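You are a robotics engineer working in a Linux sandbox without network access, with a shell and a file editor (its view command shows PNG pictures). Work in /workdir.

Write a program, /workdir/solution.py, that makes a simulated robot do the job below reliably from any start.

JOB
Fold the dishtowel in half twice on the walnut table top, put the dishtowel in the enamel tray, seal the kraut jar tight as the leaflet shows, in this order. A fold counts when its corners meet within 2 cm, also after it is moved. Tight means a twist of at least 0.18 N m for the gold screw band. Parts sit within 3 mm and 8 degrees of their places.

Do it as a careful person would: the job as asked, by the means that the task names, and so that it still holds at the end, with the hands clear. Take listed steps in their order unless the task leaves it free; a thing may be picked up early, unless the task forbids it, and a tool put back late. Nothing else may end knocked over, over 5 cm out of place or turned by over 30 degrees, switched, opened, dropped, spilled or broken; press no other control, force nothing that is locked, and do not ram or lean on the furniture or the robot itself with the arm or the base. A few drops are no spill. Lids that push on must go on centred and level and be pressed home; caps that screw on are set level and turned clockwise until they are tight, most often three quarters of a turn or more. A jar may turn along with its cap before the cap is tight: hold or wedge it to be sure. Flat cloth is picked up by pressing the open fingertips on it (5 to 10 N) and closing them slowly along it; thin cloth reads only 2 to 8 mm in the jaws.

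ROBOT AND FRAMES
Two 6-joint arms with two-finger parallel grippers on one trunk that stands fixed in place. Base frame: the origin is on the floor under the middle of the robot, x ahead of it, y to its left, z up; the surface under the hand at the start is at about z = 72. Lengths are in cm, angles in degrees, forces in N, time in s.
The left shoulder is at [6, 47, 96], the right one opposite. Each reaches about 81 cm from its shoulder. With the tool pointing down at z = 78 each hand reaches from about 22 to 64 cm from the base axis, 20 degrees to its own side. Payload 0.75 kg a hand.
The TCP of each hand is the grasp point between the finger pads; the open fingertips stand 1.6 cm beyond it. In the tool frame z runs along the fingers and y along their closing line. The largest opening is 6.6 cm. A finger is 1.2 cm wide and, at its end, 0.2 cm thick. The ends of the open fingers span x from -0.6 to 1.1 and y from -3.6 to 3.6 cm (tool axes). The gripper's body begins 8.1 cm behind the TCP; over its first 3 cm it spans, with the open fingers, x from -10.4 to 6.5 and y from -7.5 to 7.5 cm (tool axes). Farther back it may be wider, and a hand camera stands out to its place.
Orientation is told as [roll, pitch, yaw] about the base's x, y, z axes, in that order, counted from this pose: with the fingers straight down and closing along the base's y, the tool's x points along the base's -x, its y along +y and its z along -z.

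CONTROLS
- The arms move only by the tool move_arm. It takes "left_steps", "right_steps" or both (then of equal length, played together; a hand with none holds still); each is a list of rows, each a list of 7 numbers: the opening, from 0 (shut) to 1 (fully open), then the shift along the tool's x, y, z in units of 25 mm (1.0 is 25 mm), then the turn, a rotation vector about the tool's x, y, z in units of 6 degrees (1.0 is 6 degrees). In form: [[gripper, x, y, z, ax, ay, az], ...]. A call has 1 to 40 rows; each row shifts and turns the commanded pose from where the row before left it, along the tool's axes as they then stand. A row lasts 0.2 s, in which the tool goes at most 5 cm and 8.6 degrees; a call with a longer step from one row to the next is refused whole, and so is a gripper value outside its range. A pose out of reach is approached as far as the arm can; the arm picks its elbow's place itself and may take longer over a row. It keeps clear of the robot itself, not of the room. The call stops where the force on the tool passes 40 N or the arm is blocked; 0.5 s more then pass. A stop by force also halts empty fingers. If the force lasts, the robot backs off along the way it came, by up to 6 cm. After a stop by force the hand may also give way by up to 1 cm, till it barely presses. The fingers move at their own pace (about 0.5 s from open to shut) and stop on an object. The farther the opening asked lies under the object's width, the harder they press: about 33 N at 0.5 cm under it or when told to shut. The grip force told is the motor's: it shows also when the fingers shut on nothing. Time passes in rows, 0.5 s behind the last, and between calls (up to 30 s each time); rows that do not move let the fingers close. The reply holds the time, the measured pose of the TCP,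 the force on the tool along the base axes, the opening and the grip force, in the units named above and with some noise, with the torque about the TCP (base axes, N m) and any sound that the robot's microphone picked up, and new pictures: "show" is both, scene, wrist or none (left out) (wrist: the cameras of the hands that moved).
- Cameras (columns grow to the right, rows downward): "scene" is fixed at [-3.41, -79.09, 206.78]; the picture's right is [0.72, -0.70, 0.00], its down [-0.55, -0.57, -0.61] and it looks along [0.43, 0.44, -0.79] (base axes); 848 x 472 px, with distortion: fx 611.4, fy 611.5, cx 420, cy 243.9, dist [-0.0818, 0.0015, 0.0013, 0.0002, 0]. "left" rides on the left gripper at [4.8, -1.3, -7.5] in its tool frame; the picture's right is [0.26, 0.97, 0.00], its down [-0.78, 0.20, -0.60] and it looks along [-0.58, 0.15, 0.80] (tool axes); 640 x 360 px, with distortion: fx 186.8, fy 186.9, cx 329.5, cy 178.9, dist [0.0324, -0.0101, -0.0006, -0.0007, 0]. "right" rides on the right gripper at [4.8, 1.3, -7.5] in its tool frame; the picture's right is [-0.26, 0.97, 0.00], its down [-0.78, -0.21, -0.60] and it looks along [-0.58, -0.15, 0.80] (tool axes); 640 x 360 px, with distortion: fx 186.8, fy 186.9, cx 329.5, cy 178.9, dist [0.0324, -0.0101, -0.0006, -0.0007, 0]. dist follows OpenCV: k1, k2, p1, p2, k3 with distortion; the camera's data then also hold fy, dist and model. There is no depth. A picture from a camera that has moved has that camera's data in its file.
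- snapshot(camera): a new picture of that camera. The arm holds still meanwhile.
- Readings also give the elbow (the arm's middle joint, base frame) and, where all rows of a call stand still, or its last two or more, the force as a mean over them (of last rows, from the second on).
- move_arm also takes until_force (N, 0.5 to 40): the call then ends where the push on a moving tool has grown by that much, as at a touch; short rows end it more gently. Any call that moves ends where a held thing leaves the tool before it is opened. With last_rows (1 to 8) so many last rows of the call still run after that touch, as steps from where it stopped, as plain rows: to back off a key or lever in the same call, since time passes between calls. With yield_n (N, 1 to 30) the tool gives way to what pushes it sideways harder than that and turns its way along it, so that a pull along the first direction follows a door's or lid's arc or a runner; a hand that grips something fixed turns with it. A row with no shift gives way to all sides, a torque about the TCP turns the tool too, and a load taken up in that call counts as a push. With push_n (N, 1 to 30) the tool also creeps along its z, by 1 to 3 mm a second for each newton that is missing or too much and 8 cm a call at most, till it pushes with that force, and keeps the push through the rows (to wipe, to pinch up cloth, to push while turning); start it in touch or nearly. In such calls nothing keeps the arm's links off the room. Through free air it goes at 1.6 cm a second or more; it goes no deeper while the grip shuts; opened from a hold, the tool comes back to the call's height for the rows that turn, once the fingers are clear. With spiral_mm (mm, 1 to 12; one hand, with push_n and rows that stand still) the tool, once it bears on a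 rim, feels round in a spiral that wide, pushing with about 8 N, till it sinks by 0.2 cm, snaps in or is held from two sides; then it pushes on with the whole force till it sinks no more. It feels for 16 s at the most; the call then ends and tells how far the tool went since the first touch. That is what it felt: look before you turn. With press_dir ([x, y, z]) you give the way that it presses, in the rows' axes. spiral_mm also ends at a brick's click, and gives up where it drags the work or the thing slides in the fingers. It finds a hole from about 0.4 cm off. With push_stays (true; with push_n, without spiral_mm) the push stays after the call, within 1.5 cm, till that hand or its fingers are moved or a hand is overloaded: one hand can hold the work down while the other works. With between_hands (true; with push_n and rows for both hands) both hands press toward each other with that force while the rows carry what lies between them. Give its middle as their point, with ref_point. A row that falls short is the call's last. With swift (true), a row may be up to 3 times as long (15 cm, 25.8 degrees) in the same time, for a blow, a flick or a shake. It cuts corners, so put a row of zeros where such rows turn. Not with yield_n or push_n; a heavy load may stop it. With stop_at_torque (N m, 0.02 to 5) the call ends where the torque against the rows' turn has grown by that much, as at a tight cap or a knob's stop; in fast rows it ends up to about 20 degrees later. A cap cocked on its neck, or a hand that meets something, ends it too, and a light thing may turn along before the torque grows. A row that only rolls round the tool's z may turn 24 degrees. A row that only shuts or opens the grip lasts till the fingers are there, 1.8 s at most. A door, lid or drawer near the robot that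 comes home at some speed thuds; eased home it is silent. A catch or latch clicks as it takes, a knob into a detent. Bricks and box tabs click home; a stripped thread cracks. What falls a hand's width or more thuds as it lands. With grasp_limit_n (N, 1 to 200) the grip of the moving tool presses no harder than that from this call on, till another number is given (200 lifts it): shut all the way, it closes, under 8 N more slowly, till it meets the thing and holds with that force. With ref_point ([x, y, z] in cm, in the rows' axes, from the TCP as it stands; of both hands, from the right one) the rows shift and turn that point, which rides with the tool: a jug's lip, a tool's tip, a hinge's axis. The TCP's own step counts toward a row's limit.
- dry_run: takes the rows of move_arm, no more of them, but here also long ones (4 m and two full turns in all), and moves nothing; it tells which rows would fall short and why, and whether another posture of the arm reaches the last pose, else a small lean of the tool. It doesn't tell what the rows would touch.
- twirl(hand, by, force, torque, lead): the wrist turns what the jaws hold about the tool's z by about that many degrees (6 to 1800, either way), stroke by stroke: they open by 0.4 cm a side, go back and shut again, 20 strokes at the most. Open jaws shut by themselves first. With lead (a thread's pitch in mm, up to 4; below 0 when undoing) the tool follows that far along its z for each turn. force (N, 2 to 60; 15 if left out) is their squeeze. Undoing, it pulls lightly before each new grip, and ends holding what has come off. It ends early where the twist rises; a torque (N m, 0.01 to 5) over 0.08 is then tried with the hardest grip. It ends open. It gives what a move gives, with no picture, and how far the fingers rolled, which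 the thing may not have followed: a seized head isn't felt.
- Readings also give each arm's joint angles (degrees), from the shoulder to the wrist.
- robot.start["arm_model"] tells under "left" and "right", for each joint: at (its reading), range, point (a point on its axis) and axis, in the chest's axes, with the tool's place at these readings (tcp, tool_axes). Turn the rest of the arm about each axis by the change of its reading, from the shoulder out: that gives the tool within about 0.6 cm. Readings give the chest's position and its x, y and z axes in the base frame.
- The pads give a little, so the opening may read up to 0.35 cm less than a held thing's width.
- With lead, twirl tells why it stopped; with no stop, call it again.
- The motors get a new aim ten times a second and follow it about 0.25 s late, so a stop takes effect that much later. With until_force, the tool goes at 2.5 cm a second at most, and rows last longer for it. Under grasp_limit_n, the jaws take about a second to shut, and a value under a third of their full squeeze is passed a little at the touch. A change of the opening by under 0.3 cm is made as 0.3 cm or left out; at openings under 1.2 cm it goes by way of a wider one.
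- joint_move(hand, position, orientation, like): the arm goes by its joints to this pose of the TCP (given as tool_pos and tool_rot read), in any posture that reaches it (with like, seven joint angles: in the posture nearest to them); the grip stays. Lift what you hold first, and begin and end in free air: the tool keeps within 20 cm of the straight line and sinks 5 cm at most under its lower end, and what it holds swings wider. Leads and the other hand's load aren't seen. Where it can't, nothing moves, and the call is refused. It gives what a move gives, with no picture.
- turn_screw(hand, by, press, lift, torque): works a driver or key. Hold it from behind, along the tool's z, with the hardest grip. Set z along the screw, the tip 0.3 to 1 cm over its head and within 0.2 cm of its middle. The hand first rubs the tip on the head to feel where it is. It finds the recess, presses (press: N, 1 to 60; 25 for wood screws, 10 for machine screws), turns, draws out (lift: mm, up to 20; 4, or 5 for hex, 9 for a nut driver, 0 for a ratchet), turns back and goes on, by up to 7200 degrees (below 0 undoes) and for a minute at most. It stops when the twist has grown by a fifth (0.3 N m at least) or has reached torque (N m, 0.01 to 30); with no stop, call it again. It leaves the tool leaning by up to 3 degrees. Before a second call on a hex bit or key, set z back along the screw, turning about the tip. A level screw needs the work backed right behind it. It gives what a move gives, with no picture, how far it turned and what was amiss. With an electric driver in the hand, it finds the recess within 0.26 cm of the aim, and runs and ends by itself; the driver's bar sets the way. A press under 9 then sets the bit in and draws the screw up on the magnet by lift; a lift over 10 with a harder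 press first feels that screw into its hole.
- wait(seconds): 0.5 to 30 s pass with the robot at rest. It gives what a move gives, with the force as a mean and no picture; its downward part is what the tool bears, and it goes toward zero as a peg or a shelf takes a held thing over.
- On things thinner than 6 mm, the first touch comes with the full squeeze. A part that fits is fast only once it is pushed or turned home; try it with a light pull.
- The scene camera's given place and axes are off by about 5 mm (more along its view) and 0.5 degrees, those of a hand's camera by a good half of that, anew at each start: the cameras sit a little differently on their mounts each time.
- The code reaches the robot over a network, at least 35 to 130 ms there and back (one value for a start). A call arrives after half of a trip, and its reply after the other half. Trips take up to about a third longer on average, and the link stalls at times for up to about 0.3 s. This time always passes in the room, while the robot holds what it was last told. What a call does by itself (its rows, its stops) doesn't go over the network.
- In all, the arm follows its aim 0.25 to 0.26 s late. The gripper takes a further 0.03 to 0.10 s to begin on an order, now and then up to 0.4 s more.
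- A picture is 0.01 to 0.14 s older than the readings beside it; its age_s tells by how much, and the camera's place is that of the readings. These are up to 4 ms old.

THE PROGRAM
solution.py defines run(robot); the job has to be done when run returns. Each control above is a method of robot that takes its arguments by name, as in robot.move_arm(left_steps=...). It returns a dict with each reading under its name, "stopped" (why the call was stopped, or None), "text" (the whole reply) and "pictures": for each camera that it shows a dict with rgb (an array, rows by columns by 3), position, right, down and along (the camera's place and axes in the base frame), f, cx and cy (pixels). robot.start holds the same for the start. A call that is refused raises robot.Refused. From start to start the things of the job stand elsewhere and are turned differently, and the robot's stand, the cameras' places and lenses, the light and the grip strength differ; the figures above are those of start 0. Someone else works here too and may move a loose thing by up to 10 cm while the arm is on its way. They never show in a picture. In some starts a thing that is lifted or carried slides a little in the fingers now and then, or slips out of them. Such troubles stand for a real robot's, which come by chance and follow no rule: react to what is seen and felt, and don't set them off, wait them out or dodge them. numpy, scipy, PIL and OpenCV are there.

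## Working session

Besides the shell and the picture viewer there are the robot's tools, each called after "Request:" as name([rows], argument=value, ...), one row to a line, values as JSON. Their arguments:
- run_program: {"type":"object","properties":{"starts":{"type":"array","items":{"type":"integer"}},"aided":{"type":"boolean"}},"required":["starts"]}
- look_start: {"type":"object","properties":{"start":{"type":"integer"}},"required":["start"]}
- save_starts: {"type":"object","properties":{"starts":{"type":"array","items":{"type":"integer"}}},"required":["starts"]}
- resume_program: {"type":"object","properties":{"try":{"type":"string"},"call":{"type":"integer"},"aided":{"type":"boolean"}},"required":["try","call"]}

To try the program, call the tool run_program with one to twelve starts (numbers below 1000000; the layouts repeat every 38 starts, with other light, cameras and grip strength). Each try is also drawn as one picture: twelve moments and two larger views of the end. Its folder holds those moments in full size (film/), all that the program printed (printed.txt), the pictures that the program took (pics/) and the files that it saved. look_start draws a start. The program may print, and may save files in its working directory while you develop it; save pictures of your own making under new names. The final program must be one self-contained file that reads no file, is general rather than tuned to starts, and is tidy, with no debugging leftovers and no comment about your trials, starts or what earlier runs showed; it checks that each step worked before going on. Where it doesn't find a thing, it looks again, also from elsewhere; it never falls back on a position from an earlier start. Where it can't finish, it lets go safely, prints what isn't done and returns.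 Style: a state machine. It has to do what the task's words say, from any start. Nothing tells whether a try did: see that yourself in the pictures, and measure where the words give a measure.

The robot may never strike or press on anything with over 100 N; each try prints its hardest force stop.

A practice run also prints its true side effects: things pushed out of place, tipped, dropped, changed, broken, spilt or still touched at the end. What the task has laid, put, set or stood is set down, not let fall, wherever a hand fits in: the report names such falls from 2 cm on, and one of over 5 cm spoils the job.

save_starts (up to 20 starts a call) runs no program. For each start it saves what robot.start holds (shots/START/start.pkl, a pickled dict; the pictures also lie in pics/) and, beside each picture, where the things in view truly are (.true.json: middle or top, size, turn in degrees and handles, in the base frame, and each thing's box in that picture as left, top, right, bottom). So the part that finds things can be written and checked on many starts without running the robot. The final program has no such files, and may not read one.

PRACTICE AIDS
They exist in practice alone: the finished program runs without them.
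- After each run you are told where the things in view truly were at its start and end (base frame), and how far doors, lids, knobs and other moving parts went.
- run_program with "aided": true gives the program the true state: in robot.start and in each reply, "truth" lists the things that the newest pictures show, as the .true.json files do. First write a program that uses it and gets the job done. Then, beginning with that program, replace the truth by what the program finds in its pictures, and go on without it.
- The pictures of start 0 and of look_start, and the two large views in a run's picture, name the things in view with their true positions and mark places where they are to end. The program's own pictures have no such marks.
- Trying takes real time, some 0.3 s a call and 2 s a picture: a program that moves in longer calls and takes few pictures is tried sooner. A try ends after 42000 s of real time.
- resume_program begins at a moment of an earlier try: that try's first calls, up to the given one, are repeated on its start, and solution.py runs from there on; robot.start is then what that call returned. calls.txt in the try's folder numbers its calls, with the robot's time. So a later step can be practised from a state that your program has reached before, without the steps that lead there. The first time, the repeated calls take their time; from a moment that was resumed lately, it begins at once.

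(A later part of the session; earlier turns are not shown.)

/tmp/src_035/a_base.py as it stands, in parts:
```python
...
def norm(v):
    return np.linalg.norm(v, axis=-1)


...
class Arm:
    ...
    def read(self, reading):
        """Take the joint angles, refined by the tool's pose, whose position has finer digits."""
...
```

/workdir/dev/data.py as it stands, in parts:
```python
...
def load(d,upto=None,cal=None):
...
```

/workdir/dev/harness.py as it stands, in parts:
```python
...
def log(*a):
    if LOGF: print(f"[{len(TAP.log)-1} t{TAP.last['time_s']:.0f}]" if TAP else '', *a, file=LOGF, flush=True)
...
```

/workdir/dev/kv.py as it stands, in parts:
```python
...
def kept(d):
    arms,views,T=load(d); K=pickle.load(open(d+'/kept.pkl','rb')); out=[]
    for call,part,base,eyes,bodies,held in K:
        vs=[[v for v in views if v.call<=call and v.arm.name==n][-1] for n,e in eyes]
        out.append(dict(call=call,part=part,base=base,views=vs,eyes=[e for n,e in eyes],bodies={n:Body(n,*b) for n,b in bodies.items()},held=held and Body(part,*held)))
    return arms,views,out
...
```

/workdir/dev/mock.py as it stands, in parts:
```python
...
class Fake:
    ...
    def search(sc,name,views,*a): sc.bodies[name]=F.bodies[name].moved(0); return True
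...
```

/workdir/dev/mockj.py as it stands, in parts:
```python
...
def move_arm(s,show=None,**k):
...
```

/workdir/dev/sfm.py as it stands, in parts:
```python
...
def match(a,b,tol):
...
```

```bash
cd /workdir; python3 - <<'E'
import pickle,glob,re,numpy as np
# pinch statistics over all runs >= 030
for d in sorted(glob.glob('runs/03[1-6]_start*')):
    try: L=pickle.load(open(d+'/log.pkl','rb'))
    except Exception: continue
    for i,(n,k,r,_) in enumerate(L):
        if k.get('grasp_limit_n')==200 and 'left_steps' in k and 'right_steps' in k and len(k['left_steps'])==5:
            g=lambda j:np.array({t['name']:t for t in L[j][2]['truth']}['dishtowel']['own_corners'])
            try: a,b,c=g(i-1),g(i),g(i+1)
            except Exception: continue
            ac=a[3]-a[0]; ac/=np.linalg.norm(ac)
            txt=open(d+'/log.txt').read(); m=re.search(r'laid (\[[^\]]*\])',txt)
            print(d[5:],'dt %.1f'%(r['time_s']-L[i-1][2]['time_s']),'F',round(L[i-1][2]['left_wrist_force'][2]),round(L[i-1][2]['right_wrist_force'][2]),'w',r['left_gripper_width'],r['right_gripper_width'],((b-a)@ac)[[0,3,1,2]].round(1),((c-a)@ac)[[0,3,1,2]].round(1),m and m[1])
            break
E
```

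```text
031_start0 dt 7.4 F 14 14 w 0.46 0.53 [ 2.7 -2.8  2.4 -2.4] [ 3.1 -2.3  2.1 -2.5] [9.1 0.8]
031_start11 dt 7.7 F 12 12 w 0.48 0.55 [ 2.3 -2.4  2.5 -2.4] [ 2.3 -2.5  2.2 -2.4] [1.6 1. ]
031_start13 dt 7.6 F 12 12 w 0.55 0.42 [ 2.2 -2.5  2.3 -2.3] [ 2.6 -2.5  2.1 -2.4] [2.1 0.7]
031_start14 dt 7.5 F 11 13 w 0.25 0.54 [ 2.7 -2.6  2.4 -2.4] [ 3.1 -2.4  2.2 -2.4] [1.2 1.3]
031_start2 dt 7.3 F 15 14 w 0.48 0.54 [ 2.2 -3.   2.3 -2.5] [ 2.7 -2.6  2.  -2.5] [1.7 1.4]
031_start3 dt 7.9 F 13 13 w 0.67 0.21 [ 2.6 -2.7  1.9 -2.8] [ 3.4 -2.2  2.  -2.8] [1.8 0.7]
031_start4 dt 7.6 F 16 14 w 0.23 0.53 [ 2.8 -2.3  2.3 -2.3] [ 2.6 -2.3  2.4 -2.1] [2.2 0.7]
031_start44 dt 7.2 F 13 14 w 0.62 0.38 [ 2.3 -2.5  2.4 -2.4] [ 2.7 -2.5  2.  -2.5] [1.6 1.4]
031_start5 dt 7.6 F 15 14 w 0.7 0.68 [ 2.3 -2.5  2.2 -2.7] [ 2.6 -2.3  2.  -2.3] [1.7 0.9]
031_start6 dt 7.4 F 14 16 w 0.65 0.55 [ 2.8 -2.8  2.2 -2.3] [ 3.1 -1.9  2.  -2.3] [2.1 1.3]
031_start7 dt 7.8 F 13 12 w 0.62 0.78 [ 2.3 -2.5  2.4 -2.3] [ 2.6 -2.6  1.9 -2.2] [1.5 0.8]
031_start8 dt 7.2 F 15 14 w 0.09 0.58 [ 2.1  2.2  2.8 -3.8] [ 3.   3.   2.1 -5.7] [6.2 5.9]
032_start0 dt 7.2 F 13 15 w 0.57 0.51 [ 2.3 -2.5  2.4 -2.5] [ 2.7 -2.6  2.  -2.5] [1.7 0.9]
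032_start11 dt 2.1 F 12 9 w 0.19 0.22 [ 2.3 -2.8  2.5 -2.3] [ 2.5 -2.6  2.3 -2.3] [1.8 1.1]
032_start13 dt 7.6 F 14 12 w 0.65 0.53 [ 2.3 -2.5  2.3 -2.5] [ 2.6 -2.4  2.  -2.6] [2.  1.1]
032_start14 dt 8.2 F 12 10 w 0.68 0.22 [ 2.4 -2.3  1.9 -2.7] [ 2.5 -2.1  1.8 -2.6] [3.1 5.5]
032_start2 dt 7.0 F 15 16 w 0.48 0.54 [ 2.5 -2.9  2.3 -2.5] [ 2.7 -2.5  2.  -2.3] [1.6 0.8]
032_start3 dt 8.0 F 14 14 w 0.21 0.67 [ 3.2 -2.6  2.4 -2.6] [ 3.3 -2.5  2.2 -2.6] [1.3 0.5]
032_start4 dt 7.8 F 17 15 w 0.51 0.68 [ 2.3 -2.   2.4 -2.9] [ 2.4 -1.9  2.5 -2.3] [1.6 1. ]
032_start44 dt 12.2 F 13 12 w 0.59 0.38 [ 2.3 -2.4  2.3 -2.4] [ 2.7 -2.5  2.1 -2.4] [1.6 0.9]
032_start5 dt 2.2 F 13 15 w 1.4 1.32 [ 2.2 -2.3  2.4 -2.4] [ 2.3 -2.3  2.5 -2.3] [1.7 0.8]
032_start6 dt 7.0 F 15 16 w 0.75 0.68 [ 2.3 -2.3  2.5 -2.3] [ 2.4 -2.2  2.1 -2.3] [1.6 0.9]
032_start7 dt 7.2 F 13 13 w 0.23 0.23 [ 2.6 -2.2  2.4 -2.2] [ 2.4 -2.2  2.3 -2.2] [3.2 5.2]
032_start8 dt 12.2 F 16 16 w 0.0 0.44 [ 3.   2.4  2.5 -2.8] [ 3.   2.6  1.8 -2.8] [4.3 2.5]
033_start0 dt 6.9 F 14 13 w 0.63 0.81 [ 2.  -2.6  2.4 -2.4] [ 2.5 -2.5  2.4 -2.4] [2.2 0.9]
033_start11 dt 7.6 F 14 13 w 0.22 0.24 [ 2.6 -2.4  2.5 -2.4] [ 2.6 -2.3  2.1 -2.5] [1.8 1. ]
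033_start13 dt 7.5 F 11 12 w 0.48 0.4 [ 2.1 -2.6  2.3 -2.5] [ 2.5 -2.7  2.3 -2.3] [1.6 0.9]
033_start14 dt 8.1 F 12 11 w 0.25 0.65 [ 2.2 -2.5  2.3 -2.4] [ 2.5 -2.5  2.2 -2.3] [3.4 6.2]
033_start2 dt 7.6 F 16 13 w 0.6 0.69 [ 2.3 -2.3  2.2 -2.4] [ 2.6 -2.4  1.8 -2.5] [1.6 0.8]
033_start3 dt 2.5 F 12 14 w 1.34 1.47 [ 2.6 -2.8  2.3 -2.2] [ 3.  -2.4  2.  -2.9] [1.5 1.2]
033_start4 dt 2.0 F 15 16 w 0.21 0.21 [ 2.6 -2.6  2.6 -2.3] [ 2.6 -2.6  2.4 -2.2] [2.3 1.5]
033_start44 dt 8.0 F 14 12 w 0.45 0.21 [ 2.2 -2.6  2.5 -2.3] [ 2.6 -2.6  2.3 -2.3] [1.5 1.2]
033_start5 dt 7.8 F 14 14 w 0.76 0.5 [ 2.4 -2.3  1.9 -2.7] [ 2.4 -2.3  2.2 -2.5] [2. 1.]
033_start6 dt 7.5 F 16 14 w 0.57 0.68 [ 2.3 -2.4  2.4 -2.4] [ 2.5 -2.2  2.3 -2.4] [2.2 1.2]
033_start7 dt 7.8 F 13 13 w 0.66 0.7 [ 2.3 -2.4  2.3 -2.3] [ 2.4 -2.1  1.8 -2.3] [1.3 0.8]
033_start8 dt 7.7 F 17 17 w 0.19 0.59 [ 3.1 -1.7  2.5 -2.1] [ 4.  -1.2  1.7 -2.3] [9.2 1. ]
034_start0 dt 3.2 F 14 15 w 0.23 0.21 [ 2.4 -2.6  2.2 -2.5] [ 2.5 -2.5  2.2 -2.4] [1.4 0.9]
034_start11 dt 7.8 F 13 12 w 0.67 0.43 [ 2.2 -2.7  2.4 -2.3] [ 2.7 -2.5  2.1 -2.5] [1.9 1.2]
034_start13 dt 7.6 F 11 13 w 0.46 0.42 [ 2.1 -2.5  2.3 -2.5] [ 2.6 -2.5  2.3 -2.4] [1.7 1. ]
034_start14 dt 7.7 F 11 12 w 0.5 0.22 [ 2.6 -2.9  2.4 -2.5] [ 3.4 -2.4  2.2 -2.5] [1.7 1.4]
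034_start2 dt 7.8 F 14 15 w 0.48 0.63 [ 2.3 -2.8  2.2 -2.6] [ 2.7 -2.4  2.  -2.6] [1.6 0.9]
034_start3 dt 8.0 F 13 15 w 0.21 0.46 [ 3.2 -2.5  2.2 -2.3] [ 3.2 -2.4  1.9 -2.7] [2.2 0.5]
034_start4 dt 2.1 F 17 14 w 2.96 2.96 [ 1.6 -1.7  1.6 -1.8] [ 2.3 -2.1  2.6 -2.1] [1.8 0.7]
034_start44 dt 6.8 F 14 14 w 0.82 0.82 [ 2.3 -2.6  2.5 -2.4] [ 2.7 -2.6  2.2 -2.4] [1.9 0.9]
034_start5 dt 7.4 F 15 14 w 0.7 0.6 [ 2.4 -2.4  2.4 -2.4] [ 2.4 -2.4  2.3 -2.3] [2.4 1.3]
034_start6 dt 7.4 F 16 13 w 0.68 0.6 [ 2.2 -2.5  2.4 -2.4] [ 2.7 -2.4  2.1 -2.4] [2.  1.3]
034_start7 dt 7.5 F 14 14 w 0.66 0.82 [ 2.4 -2.3  2.4 -2.3] [ 2.5 -2.2  2.4 -1.9] [3.5 6.2]
034_start8 dt 8.4 F 15 14 w 0.2 0.65 [ 1.7 -3.4  2.5 -2.2] [ 1.7 -3.5  2.1 -2.1] [4.9 0.8]
035_start0 dt 7.7 F 14 15 w 0.21 0.43 [ 2.6 -2.5  2.2 -2.5] [ 2.7 -2.5  2.1 -2.5] [1.9 0.8]
035_start1 dt 7.1 F 14 16 w 0.22 0.63 [ 2.9 -2.1  2.3 -2.3] [ 3.1 -2.1  2.  -2.3] [1.5 0.7]
035_start11 dt 7.0 F 12 12 w 0.48 0.41 [ 2.2 -2.5  2.5 -2.4] [ 2.8 -2.3  2.  -2.7] [1.8 0.9]
035_start14 dt 3.6 F 12 10 w 0.22 0.22 [ 2.5 -2.4  1.6 -3.1] [ 2.7 -2.3  1.7 -2.9] [1.7 0.7]
035_start2 dt 7.6 F 13 11 w 0.69 0.48 [ 2.1 -3.   2.3 -2.3] [ 2.9 -2.5  1.8 -2.5] [1.7 0.9]
035_start3 dt 7.9 F 12 15 w 0.7 0.22 [ 2.4 -2.3  2.  -2.6] [ 2.6 -2.4  2.  -2.7] [1.7 0.8]
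035_start4 dt 7.5 F 16 18 w 0.21 0.67 [ 2.7 -2.6  2.3 -2.3] [ 2.8 -2.6  2.  -2.1] [2.2 0.5]
035_start44 dt 2.2 F 14 15 w 1.42 1.5 [ 2.2 -2.5  1.9 -2.4] [ 2.3 -2.6  2.1 -2.5] [1.8 1.1]
035_start5 dt 7.7 F 14 15 w 0.6 0.2 [ 2.5 -2.6  2.1 -2.7] [ 2.7 -2.3  2.  -2.5] [2.3 1.4]
035_start7 dt 7.8 F 15 13 w 0.7 0.62 [ 2.2 -2.6  2.3 -2.5] [ 2.3 -2.3  2.  -2.4] [1.5 0.9]
035_start8 dt 7.8 F 17 16 w 0.37 0.58 [ 2.2 -2.9  2.4 -2. ] [ 2.7 -2.3  1.6 -2.3] [1.9 1.4]
036_start11 dt 7.4 F 14 8 w 0.36 0.41 [ 2.2 -2.5  2.4 -2.3] [ 2.6 -2.5  2.1 -2.4] [1.8 1.2]
036_start12 dt 8.4 F 13 13 w 0.7 0.62 [ 2.2 -2.3  2.2 -2.7] [ 2.6 -2.4  2.  -2.8] [1.6 1.2]
036_start15 dt 3.4 F 15 10 w 0.21 0.21 [ 2.6 -2.4  1.9 -2.9] [ 2.4 -2.4  2.  -2.7] [1.5 0.8]
036_start17 dt 7.7 F 15 12 w 0.68 0.76 [ 2.1 -2.5  2.3 -2.5] [ 2.5 -2.6  2.  -2.6] [2.2 1.7]
036_start21 dt 7.6 F 14 8 w 0.62 0.57 [ 2.3 -2.3  7.7 -4.3] [ 2.5 -2.5  6.1 -4.1] [1.6 6.2]
036_start26 dt 7.0 F 11 12 w 0.21 0.45 [ 2.5 -2.5  2.5 -2.4] [ 2.8 -2.5  1.9 -2.5] [1.7 0.9]
036_start29 dt 11.6 F 15 10 w 0.68 0.73 [ 2.5 -2.4  2.  -2.6] [ 3.  -2.1  2.  -2.5] [1.8 1. ]
036_start33 dt 3.4 F 16 14 w 0.21 0.21 [ 2.6 -1.3  2.2 -6.1] [ 2.7 -1.3  2.  -6.1] [3.4 6.1]
036_start37 dt 8.3 F 16 14 w 0.25 0.47 [ 2.7 -2.4  2.2 -2.7] [ 2.9 -2.4  2.  -2.5] [1.6 0.7]
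036_start39 dt 7.3 F 14 14 w 0.62 0.57 [ 2.6 -2.5  2.4 -2.4] [ 2.7 -2.   2.3 -2.4] [1.4 0.9]
```

```bash
cd /workdir; ls runs/036_start21/pics | head -70 | tr '\n' ' '; python3 - <<'E'
import cv2,numpy as np
a=[cv2.imread(f'runs/036_start21/film/{n}.png') for n in ('03_126s','04_165s')]
print(a[0].shape)
cv2.imwrite('v/a.png',np.vstack(a))
E
```

```text
000_left.json 000_left.png 000_right.json 000_right.png 000_scene.json 000_scene.png 001_left.json 001_left.png 001_right.json 001_right.png 002_left.json 002_left.png 002_right.json 002_right.png 003_left.json 003_left.png 003_right.json 003_right.png 005_left.json 005_left.png 005_right.json 005_right.png 006_left.json 006_left.png 006_right.json 006_right.png 007_left.json 007_left.png 007_right.json 007_right.png 009_left.json 009_left.png 009_right.json 009_right.png 010_left.json 010_left.png 010_right.json 010_right.png 011_left.json 011_left.png 011_right.json 011_right.png 013_left.json 013_left.png 013_right.json 013_right.png 014_left.json 014_left.png 014_right.json 014_right.png 015_left.json 015_left.png 015_right.json 015_right.png 017_left.json 017_left.png 017_right.json 017_right.png 018_left.json 018_left.png 018_right.json 018_right.png 022_left.json 022_left.png 023_left.json 023_left.png 025_left.json 025_left.png 026_left.json 026_left.png (400, 640, 3)
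```

View /workdir/v/a.png

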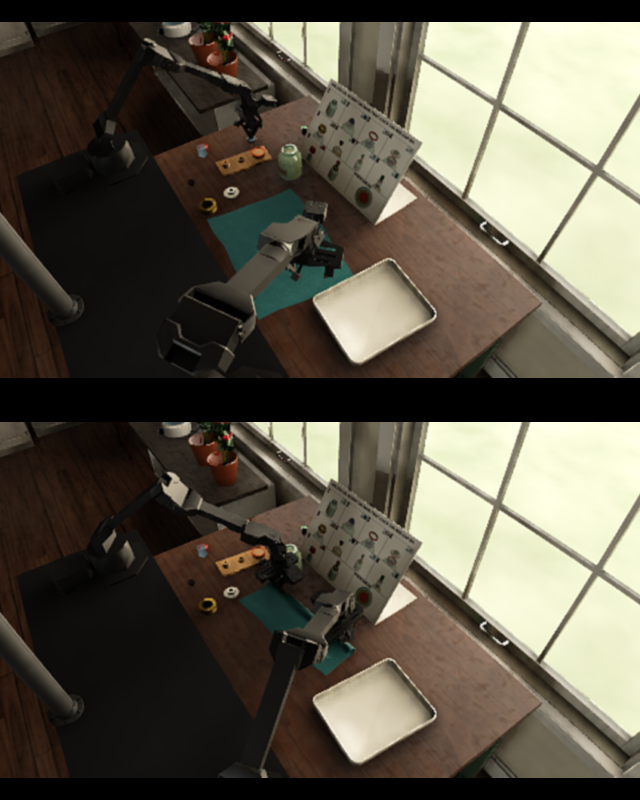

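```bash
cd /workdir; python3 - <<'E'
import cv2,numpy as np,pickle
ims=[]
for d,cs in (('036_start21',((42,'left'),(43,'right'))),('036_start33',((30,'left'),(31,'right')))):
    L=pickle.load(open(f'runs/{d}/log.pkl','rb'))
    ims.append(np.hstack([L[c][2]['pictures'][s]['rgb'][:,:,::-1] for c,s in cs]))
cv2.imwrite('v/a.png',np.vstack(ims))
E
```

```text
(no output)
```

View /workdir/v/a.png

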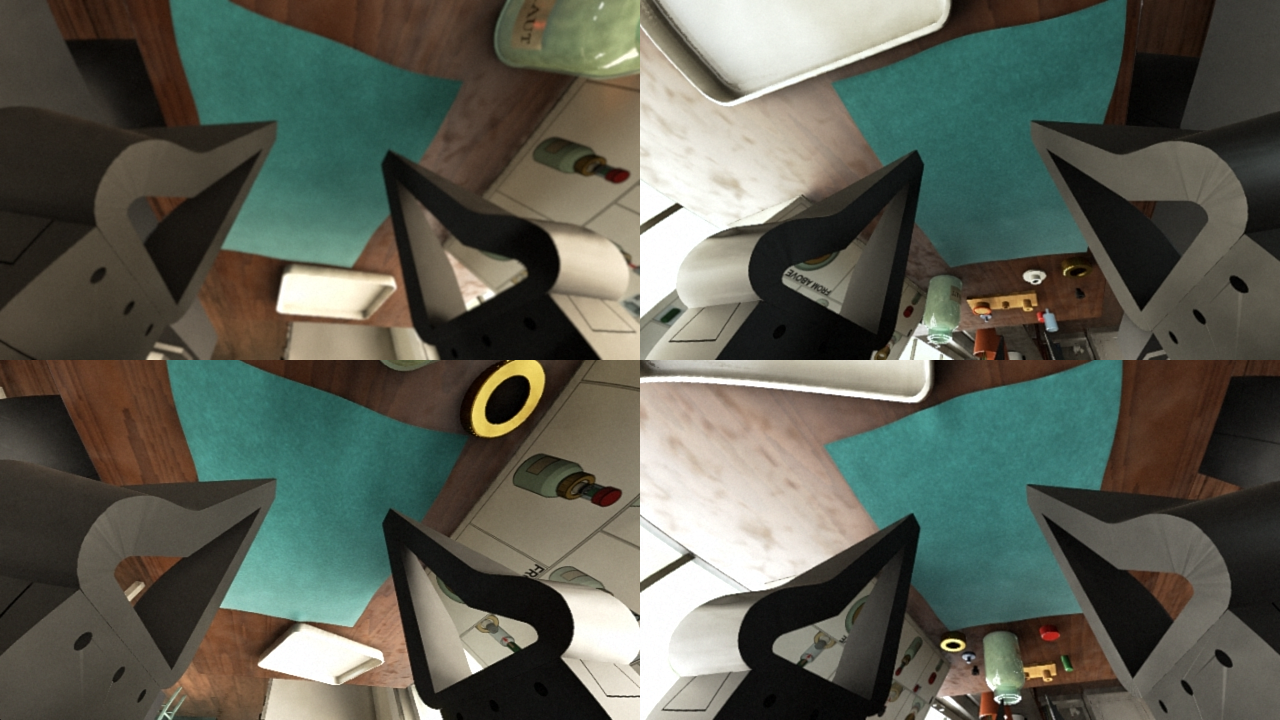

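```bash
cd /workdir; cat > dev/acc.py <<'E'
import sys,glob,re
tags=sys.argv[2].split(',') if len(sys.argv)>2 else ['landed','packet','taken','hanging','over']
for d in sorted(glob.glob('/workdir/runs/%s_start*'%sys.argv[1]),key=lambda d:(d.split('/')[-1][:3],int(d.split('start')[1].split('_')[0]))):
    try: L=open(d+'/log.txt').read().split('\n')
    except Exception: continue
    o=[]
    for l in L:
        m=re.match(r'\[(\d+) t\d+\] (\w+) REL (.*) max ([\d.]+) z (\[.*?\]).* w ([\d.]+)',l)
        if m and m[2] in tags:
            v=re.findall(r'\(([-+\d.]+),([-+\d.]+)\)',m[3])
            o.append(f"{m[2][:2]} {v[0][0]}|{v[2][0]},{v[3][0]}"+(f" w{m[6]}" if m[2]=='taken' else '')+(f" x{v[0][1]}|{v[2][1]},{v[3][1]} M{m[4]}" if m[2]=='packet' else ''))
    if o: print(d.split('/')[-1].replace('_start',':'),'; '.join(o))
E
python3 dev/acc.py '03[56]'
```

```text
035:0 la +0.8|-0.8,-0.4; pa +0.8|-0.0,-0.2 x+0.1|-0.0,-0.0 M1.6; pa +0.8|-0.1,-0.2 x+0.1|-0.0,+0.1 M1.6; ta +0.8|-1.1,-0.9 w0.85; ha +0.7|-1.2,-1.1; ov +0.7|-0.9,-1.0; pa +0.7|-0.5,-0.6 x+0.0|+0.0,-0.0 M1.5; pa +0.7|-0.5,-0.6 x+0.0|+0.0,-0.0 M1.5
035:1 la +0.6|-1.8,-0.2; pa +0.7|+0.8,+0.7 x+0.2|+0.1,+0.0 M1.5; pa +0.6|+0.7,+0.5 x+0.3|+0.2,+0.1 M1.5; ta +0.6|+0.0,+0.3 w0.47; ha +0.5|-0.2,+0.0; ov +0.6|-0.2,-0.0; pa +0.5|-0.2,-0.1 x+0.2|+0.1,+0.0 M1.2
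035:2 la +0.7|-0.1,-0.2; pa +0.7|+0.4,-0.1 x+0.3|-0.3,+0.1 M1.6; pa +0.7|+0.4,+0.0 x+0.4|-0.4,+0.0 M1.6; ta +0.7|-0.3,-0.1 w0.36; ha +0.6|-0.4,-0.3; ov +0.6|-0.4,-0.3; pa +0.7|+0.1,-0.0 x+0.2|-0.4,-0.1 M1.4
035:3 la +0.7|-3.1,-0.3; pa +0.8|+0.4,+0.3 x+0.1|-0.3,-0.1 M1.6; pa +0.7|+0.4,+0.3 x+0.1|-0.2,-0.1 M1.5; ta +0.8|-0.5,-0.0 w0.43; ha +0.7|-0.5,-0.1; ov +0.5|-0.8,-0.4; pa +0.4|-0.8,-0.4 x+0.2|+0.2,+0.2 M1.3
035:4 la +0.8|-2.3,-0.3; pa +0.8|+0.2,+0.1 x+0.1|-0.2,+0.1 M1.6; pa +0.8|+0.2,+0.1 x+0.1|-0.1,+0.2 M1.6; ta +0.8|-0.7,-0.2 w0.42; ha +0.8|-0.6,-0.3; ov +0.6|-0.9,-0.6; pa +0.6|-0.8,-0.5 x+0.2|+0.4,+0.7 M1.5
035:5 la +1.0|-2.9,-0.7; pa +1.0|+0.1,-0.2 x-0.0|-2.6,-2.1 M3.1; pa +1.0|+0.5,-0.0 x+0.1|-2.6,-2.2 M3.1; ta +1.0|-0.4,-0.3 w1.0; ha +1.0|-0.7,-0.7; ov +0.8|-1.1,-1.1; pa +0.7|-1.0,-1.0 x-0.0|-2.8,-2.5 M3.5
035:7 la +0.6|+0.1,-0.1; pa +0.7|+0.3,-0.1 x+0.3|-0.2,-0.1 M1.4; pa +0.6|+0.3,-0.0 x+0.3|-0.1,+0.1 M1.3; ta +0.6|-0.4,-0.4 w0.39; ha +0.0|-0.5,-0.4; ov +0.3|-0.4,-0.4; pa +0.6|-0.3,-0.5 x+0.2|+0.2,+0.1 M1.3
035:8 la +0.8|-0.2,-0.2; pa +0.9|+0.1,-0.2 x+0.0|-0.7,-0.2 M1.7; pa +0.9|+0.2,-0.2 x+0.1|-0.6,-0.2 M1.7; ta +0.9|-0.6,-0.7 w0.99; ha +0.9|-0.7,-0.8; ov +0.7|-0.9,-1.0; pa +0.7|-0.8,-1.0 x+0.0|-0.6,-0.3 M1.7
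035:11 la +0.8|-0.8,-0.8; pa +0.8|-0.1,-0.2 x+0.2|-0.3,+0.0 M1.6; pa +0.8|-0.0,-0.2 x+0.2|-0.3,+0.1 M1.6; ta +0.7|-1.4,-1.3 w0.43; ha +0.7|-1.4,-1.4; ov +0.7|-1.4,-1.4; pa +0.7|-1.3,-1.4 x+0.1|+0.4,+0.6 M2.2
035:14 la +0.7|+0.5,+0.1; pa +0.7|+0.6,+0.2 x+0.1|-0.2,-0.2 M1.4; pa +0.7|+0.6,+0.3 x+0.1|-0.1,-0.2 M1.3; ta +0.7|-0.2,+0.0 w0.4; ha +0.3|-0.5,-0.2; ov +0.4|-0.3,-0.2; pa +0.6|-0.0,-0.1 x+0.1|-0.1,-0.2 M1.2
035:44 la +0.8|-2.0,-0.2; pa +0.8|-0.0,-0.1 x+0.2|-0.1,+0.3 M1.7; pa +0.8|+0.0,+0.0 x+0.3|-0.2,+0.3 M1.7; ta +0.8|-0.6,-0.3 w0.37; ha +0.8|-0.6,-0.3; ov +0.6|-0.9,-0.7; pa +0.6|-0.9,-0.7 x+0.3|+0.2,+0.7 M1.5
036:11 la +0.8|-0.4,-0.5; pa +0.8|+0.2,-0.2 x+0.1|+0.0,+0.6 M1.5; pa +0.8|+0.1,-0.2 x+0.1|+0.1,+0.6 M1.6; ta +0.8|-0.9,-0.7 w0.38; ha +0.8|-0.9,-0.8; ov +0.6|-1.0,-1.0; pa +0.6|-1.0,-1.0 x+0.1|+0.2,+0.5 M1.7
036:12 la +0.7|-0.9,-0.5; pa +0.8|+0.1,-0.2 x+0.1|+0.2,+0.4 M1.5; pa +0.8|+0.0,-0.3 x+0.2|+0.2,+0.4 M1.6; ta +0.7|-0.8,-0.4 w0.35; ha +0.4|-1.2,-0.9; ov +0.5|-0.9,-0.7; pa +0.6|-0.8,-0.7 x+0.2|+0.3,+0.3 M1.5
036:15 la +0.7|-1.2,-0.7; pa +0.7|+0.5,+0.2 x+0.1|+0.1,+0.3 M1.3; pa +0.7|+0.5,+0.2 x+0.2|+0.2,+0.3 M1.4; ta +0.7|-0.2,-0.0 w0.43; ha +0.6|-0.4,-0.2; ov +0.5|-0.6,-0.4; pa +0.5|-0.5,-0.3 x+0.2|+0.5,+0.4 M1.2
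036:17 la +0.9|-1.1,-0.9; pa +0.9|-0.6,-0.9 x+0.0|-0.2,+0.2 M1.8; pa +0.9|-0.6,-0.9 x-0.0|-0.2,+0.2 M1.9; ta +0.9|-2.1,-1.8 w0.47; ha +0.9|-2.7,-2.4; ov +0.9|-2.8,-2.6; pa +0.9|-2.5,-2.4 x-0.1|+0.8,+0.9 M3.5
036:26 la +0.8|+0.1,+0.0; pa +0.8|+0.3,-0.0 x+0.2|+0.1,+0.3 M1.6; pa +0.8|+0.4,+0.1 x+0.1|+0.0,+0.3 M1.5; ta +0.8|-0.3,-0.0 w0.34; ha +0.6|-0.5,-0.4; ov +0.7|-0.4,-0.3; pa +0.7|-0.3,-0.3 x+0.1|+0.2,+0.4 M1.3
036:29 la +0.8|-1.1,-0.8; pa +0.8|+0.0,-0.1 x+0.2|-0.1,+0.3 M1.6; pa +0.7|-0.0,-0.1 x+0.2|+0.0,+0.4 M1.5; ta +0.7|-1.0,-0.4 w0.37; ha +0.3|-1.2,-0.6; ov +0.3|-0.8,-0.4; pa +0.6|-0.6,-0.3 x+0.1|+0.3,+0.3 M1.3
036:37 la +0.7|-1.1,-0.6; pa +0.8|+0.0,-0.0 x+0.1|-0.1,+0.0 M1.5; pa +0.8|-0.1,-0.1 x+0.1|-0.0,+0.1 M1.5; ta +0.7|-0.7,-0.4 w0.84; ha +0.6|-1.0,-0.9; ov +0.6|-0.9,-0.9; pa +0.6|-0.9,-0.9 x+0.0|-0.1,-0.0 M1.6
036:39 la +0.5|-2.3,-0.4; pa +0.5|+0.4,+0.1 x+0.3|+0.4,+0.4 M1.3; pa +0.5|+0.4,+0.1 x+0.4|+0.5,+0.5 M1.4; ta +0.5|-0.3,-0.2 w0.55; ha +0.4|-0.6,-0.4; ov +0.4|-0.5,-0.5; pa +0.4|-0.4,-0.3 x+0.4|+1.0,+0.8 M1.5
```

```bash
cd /workdir; cat > dev/sc.py <<'E'
import sys,glob,re,pickle,numpy as np
np.set_printoptions(precision=1,suppress=True)
for d in sorted(glob.glob('/workdir/runs/%s_start*'%sys.argv[1])):
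    try: K=pickle.load(open(d+'/kept.pkl','rb'))
    except Exception: continue
    t=[k for k in K if k[1]=='taken']
    if not t: continue
    c,_,(mid,hd,ln,br),C,H=t[0]
    L=pickle.load(open(d+'/log.pkl','rb')); al=np.array([np.cos(np.radians(hd)),np.sin(np.radians(hd)),0])
    g=lambda j:{t['name']:t for t in L[j][2]['truth']}['dishtowel']
    b=np.array(g(c-3)['own_corners'])
    s=f"{d.split('/')[-1]} len {ln:.1f} top {g(c-3)['top_z']-72:.1f}"
    for j in (c-2,c-1): s+=f" | {((np.array(g(j)['own_corners'])-b)@al)[[0,3,2,1]]} top {g(j)['top_z']-72:.1f} F{np.round(L[j][2]['right_wrist_force']).astype(int)}"
    print(s,'w',L[c][2]['right_gripper_width'],'rot',np.round(L[c][2]['right_tool_rot']))
E
python3 dev/sc.py '03[56]'
```

```text
Traceback (most recent call last):
  File "/workdir/dev/sc.py", line 14, in <module>
    print(s,'w',L[c][2]['right_gripper_width'],'rot',np.round(L[c][2]['right_tool_rot']))
                ~~~~~~~^^^^^^^^^^^^^^^^^^^^^^^
KeyError: 'right_gripper_width'
```

```bash
cd /workdir; sed -i 's/L\[c\]\[2\]/L[c-1][2]/g' dev/sc.py; python3 dev/sc.py '03[56]'
```

```text
035_start0 len 19.3 top 2.3 | [0.9 0.9 0.9 0.9] top 2.9 F[14  4 -8] | [ 0.9  0.9 -0.2  0.3] top 2.4 F[11  2 -1] w 0.85 rot [36.  2. 27.]
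035_start1 len 19.8 top 2.2 | [0. 0. 0. 0.] top 2.8 F[-14  -9   8] | [ 0.1  0.2 -0.6 -0.1] top 3.6 F[ 2  1 -4] w 0.47 rot [40.  3. -4.]
035_start11 len 19.4 top 2.2 | [1.1 1.2 1.1 1.1] top 2.5 F[11  2 -9] | [ 1.2  1.3 -0.1  0.1] top 3.0 F[-11  -1  11] w 0.43 rot [43. -0. 33.]
035_start14 len 19.7 top 2.7 | [1.3 1.2 1.3 1.2] top 2.6 F[-8 -6  7] | [1.6 1.5 0.7 1.3] top 2.5 F[-10  -1  12] w 0.4 rot [44. -1. 14.]
035_start2 len 19.9 top 2.3 | [0.  0.1 0.  0. ] top 2.9 F[ 12   2 -10] | [-0.   0.  -0.7 -0.1] top 3.4 F[-9  0 12] w 0.36 rot [42.  1. 20.]
035_start3 len 19.6 top 2.2 | [1.5 1.5 1.5 1.5] top 2.6 F[-11  -9   6] | [1.5 1.4 0.6 1.2] top 2.5 F[1 4 6] w 0.43 rot [44.  2. -9.]
035_start4 len 18.9 top 2.0 | [1.2 1.2 1.2 1.2] top 2.2 F[-11  -7   6] | [1.1 1.1 0.2 0.8] top 2.6 F[4 4 8] w 0.42 rot [42.  0.  2.]
035_start44 len 20.5 top 3.3 | [0.6 0.7 0.7 0.6] top 3.2 F[-7 -6  5] | [1.  1.  0.4 0.7] top 2.8 F[-3  2 10] w 0.37 rot [43. -2. 12.]
035_start5 len 19.7 top 2.3 | [0.6 0.6 0.5 0.6] top 2.6 F[-15 -12  11] | [1.2 1.2 0.4 1. ] top 2.9 F[2 4 6] w 1.0 rot [40. -2. -4.]
035_start7 len 19.8 top 2.8 | [0. 0. 0. 0.] top 2.8 F[ -7 -11  12] | [ 0.1  0.  -0.7 -0.3] top 3.2 F[ 1  4 11] w 0.39 rot [43.  1.  1.]
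035_start8 len 20.2 top 2.1 | [0. 0. 0. 0.] top 2.1 F[-4  1  0] | [ 0.8  0.8 -0.   0.3] top 2.1 F[-8 -2  6] w 0.99 rot [41.  2.  9.]
036_start11 len 19.4 top 2.2 | [1.3 1.3 1.3 1.3] top 2.5 F[13  3 -9] | [1.3 1.3 0.3 0.8] top 3.2 F[-10  -1  11] w 0.38 rot [43. -0. 30.]
036_start12 len 20.0 top 2.4 | [0. 0. 0. 0.] top 2.9 F[-7 -7  6] | [ 0.   0.  -0.9 -0.1] top 3.5 F[-3 -2  1] w 0.35 rot [36. -1.  7.]
036_start15 len 18.3 top 3.7 | [1.5 1.5 1.5 1.5] top 3.6 F[-9 -4  6] | [1.7 1.7 1.  1.5] top 3.8 F[0 2 8] w 0.43 rot [42. -0. 13.]
036_start17 len 18.9 top 2.3 | [0.9 0.9 0.9 0.9] top 3.2 F[-8 -6  6] | [ 1.2  1.3 -0.2  0.3] top 2.6 F[ 8  3 -7] w 0.47 rot [36.  0. 23.]
036_start26 len 19.4 top 2.1 | [0.1 0.  0.  0. ] top 2.8 F[-10  -4   5] | [ 0.1  0.1 -0.6 -0. ] top 3.5 F[-5  2 10] w 0.34 rot [45.  0.  0.]
036_start29 len 19.7 top 2.1 | [1.  0.9 1.  0.9] top 2.6 F[-7 -6  7] | [1.1 1.1 0.2 0.9] top 2.8 F[-6 -2 14] w 0.37 rot [43. -0. 17.]
036_start37 len 19.7 top 2.4 | [0. 0. 0. 0.] top 3.0 F[-13 -12   9] | [-0.1  0.  -0.7 -0.3] top 2.9 F[-2  1  6] w 0.84 rot [43.  2.  4.]
036_start39 len 20.1 top 2.6 | [ 0.  0. -0. -0.] top 2.8 F[-13  -8   6] | [-0.1 -0.1 -0.8 -0.4] top 3.2 F[3 3 6] w 0.55 rot [ 44.   4. -12.]
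```

```bash
cd /workdir; for r in 031_start2 034_start2 035_start2; do echo "== $r"; grep -n -A14 "for force in" runs/$r/solution.py | cut -c1-170 | head -12; done; python3 - <<'E'
import pickle
for d,c in (('036_start21',48),('036_start33',36),('036_start15',32)):
    L=pickle.load(open(f'runs/{d}/log.pkl','rb')); print(L[c][2]['text'][:900]); print(L[c-1][2]['right_tool_rot'],L[c][2]['right_tool_rot'])
E
```

```text
== 031_start2
1733:        for force in (13, 18, 22):
1734-            rig.move({arm: [way(arm, 0.2), pressing(way(arm, 0.2), force)] for arm in empty}, speed=5, free=False, still=1, may_stop=True)
1735-            rig.grip(empty, 4.5, 3, 1.5, 0, 0, grasp_limit_n=200)
1736-            if rig.stopped:
1737-                rig.grip(empty, 0, 0)
1738-            rig.move({arm: [way(arm, 0.2, 0), way(arm, 1.4, 0)] for arm in empty}, speed=6, free=False, still=1, may_stop=True)
1739-            empty = [arm for arm in rig.arms if arm.width < 0.1]
1740-            if not empty:
1741-                return tilts
1742-            rig.grip(empty, 6.0, 6.0)
1743-        raise Trouble("the towel does not come up in the fingers")
1744-
== 034_start2
1766:        for force in (13, 18, 22):
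1767-            rig.move({arm: [way(arm, 0.2), pressing(way(arm, 0.2), force)] for arm in empty}, speed=5, free=False, still=1, may_stop=True)
1768-            rig.grip(empty, 4.5, 3, 1.5, 0, 0, grasp_limit_n=200)
1769-            if rig.stopped:
1770-                rig.grip(empty, 0, 0)
1771-            rig.move({arm: [way(arm, 0.2, 0), way(arm, 1.4, 0)] for arm in empty}, speed=6, free=False, still=1, may_stop=True)
1772-            empty = [arm for arm in rig.arms if arm.width < 0.1]
1773-            if not empty:
1774-                return
1775-            rig.grip(empty, 6.0, 6.0)
1776-        raise Trouble("the towel does not come up in the fingers")
1777-
== 035_start2
1879:        for force in (13, 18, 22):
1880-            rig.move({arm: [way(arm, 0.2), pressing(way(arm, 0.2), force)] for arm in empty}, speed=5, free=False, still=1, may_stop=True)
1881-            rig.grip(empty, 4.5, 3, 1.5, 0, 0, grasp_limit_n=200)
1882-            if rig.stopped:
1883-                rig.grip(empty, 0, 0)
1884-            rig.move({arm: [way(arm, 0.2, 0), way(arm, 1.4, 0)] for arm in empty}, speed=6, free=False, still=1, may_stop=True)
1885-            empty = [arm for arm in rig.arms if arm.width < 0.1]
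1886-            if not empty:
1887-                return
1888-            rig.grip(empty, 6.0, 6.0)
1889-        raise Trouble("the towel does not come up in the fingers")
1890-
time_s: 154.8
left_tool_pos: [38.01, 10.45, 73.67]
left_tool_rot: [-0.1, 1.2, -91.0]
left_wrist_force: [1.0, -2.6, 14.1]
left_mean force: [1.05, -2.48, 14.66]
left_wrist_torque: [0.01, 0.1, 0.03]
left_gripper_width: 0.62
left_grip_force: 5.7
left_joint angles: [49.1, 45.9, 0.0, 83.4, -0.9, 51.8, -41.4]
left_elbow: [22.79, 27.6, 112.6]
right_tool_pos: [35.63, -19.75, 73.98]
right_tool_rot: [0.8, -0.7, 82.9]
right_wrist_force: [-0.4, 0.2, 11.6]
right_mean force: [-1.14, -0.93, 10.83]
right_wrist_torque: [0.12, -0.14, -0.05]
right_gripper_width: 0.57
right_grip_force: 23.0
right_joint angles: [42.1, 34.1, 0.0, 107.8, 1.6, 38.2, -42.0]
right_elbow: [22.1, -32.39, 117.51]
left joints allow a turn about the tool's z of: [130.0, -210.0]
right joints allow a turn about the tool's z of: [210.0, -130.0]
chest position: [-0.03, -0.01, 96.01]
chest axes: [[1.0, 0.0, 0.0003], [0.0, 1.0, 0.0], [-0.000
[1.1, -0.5, 82.6] [0.8, -0.7, 82.9]
time_s: 136.9
left_tool_pos: [50.5, 14.29, 73.71]
left_tool_rot: [-0.7, 0.9, -96.7]
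left_wrist_force: [2.0, -1.0, 16.2]
left_mean force: [1.79, -0.93, 16.3]
left_wrist_torque: [-0.03, -0.13, 0.03]
left_gripper_width: 0.21
left_grip_force: 28.5
left_joint angles: [36.5, 58.1, 0.0, 57.9, -0.5, 65.1, -60.0]
left_elbow: [28.98, 30.01, 106.8]
right_tool_pos: [49.07, -16.36, 73.81]
right_tool_rot: [1.8, -2.1, 82.8]
right_wrist_force: [-0.5, -0.7, 14.4]
right_mean force: [2.31, 1.68, 14.79]
right_wrist_torque: [-0.07, -0.3, 0.06]
right_gripper_width: 0.21
right_grip_force: 28.4
right_joint angles: [34.4, 52.3, 0.0, 69.7, 3.3, 58.1, -50.2]
right_elbow: [28.6, -31.5, 109.6]
left joints allow a turn about the tool's z of: [110.0, -230.0]
right joints allow a turn about the tool's z of: [220.0, -120.0]
chest position: [-0.05, -0.0, 96.01]
chest axes: [[1.0, 0.0, 0.0005], [0.0, 1.0, 0.0], [-0.0005, 
[1.7, -2.3, 82.6] [1.8, -2.1, 82.8]
time_s: 130.9
left_tool_pos: [42.88, 5.22, 74.21]
left_tool_rot: [-4.1, -3.7, -86.9]
left_wrist_force: [-3.9, 3.6, 14.6]
left_mean force: [-1.6, 0.07, 15.52]
left_wrist_torque: [-0.06, -0.21, -0.05]
left_gripper_width: 0.21
left_grip_force: 32.8
left_joint angles: [46.6, 57.8, 0.0, 57.6, 6.1, 64.6, -43.1]
left_elbow: [25.61, 26.29, 107.0]
right_tool_pos: [42.69, -25.2, 73.6]
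right_tool_rot: [0.4, 2.7, 94.5]
right_wrist_force: [2.9, 1.3, 11.1]
right_mean force: [2.48, 1.34, 11.23]
right_wrist_torque: [-0.16, 0.14, 0.0]
right_gripper_width: 0.21
right_grip_force: 33.2
right_joint angles: [31.7, 38.1, 0.0, 100.0, -3.3, 43.5, -60.4]
right_elbow: [25.69, -34.81, 115.9]
left joints allow a turn about the tool's z of: [130.0, -210.0]
right joints allow a turn about the tool's z of: [230.0, -110.0]
chest position: [-0.03, 0.01, 95.99]
chest axes: [[1.0, 0.0, 0.0003], [0.0, 1.0, 0.0], [-0.0003, 0
[0.5, 2.7, 94.5] [0.4, 2.7, 94.5]
```

```bash
cd /workdir; cp solution.py dev/sol_036.py; cat > solution.py <<'E'
import numpy as np
def C(r): return np.array({t['name']:t for t in r['truth']}['dishtowel']['own_corners'])
def run(robot):
    a=C(robot.start)
    for k,w in enumerate((4.5,3,1.5,0,0)):
        rows=[[w/6.6]+[0]*6]
        r=robot.move_arm(left_steps=rows,right_steps=rows,**({'grasp_limit_n':200} if k==0 else {}))
        print(r['time_s'],r['left_gripper_width'],r['right_gripper_width'],r['right_grip_force'],(C(r)-a)[[0,3,1,2],:2].round(1).tolist())
E
```

```text
(no output)
```

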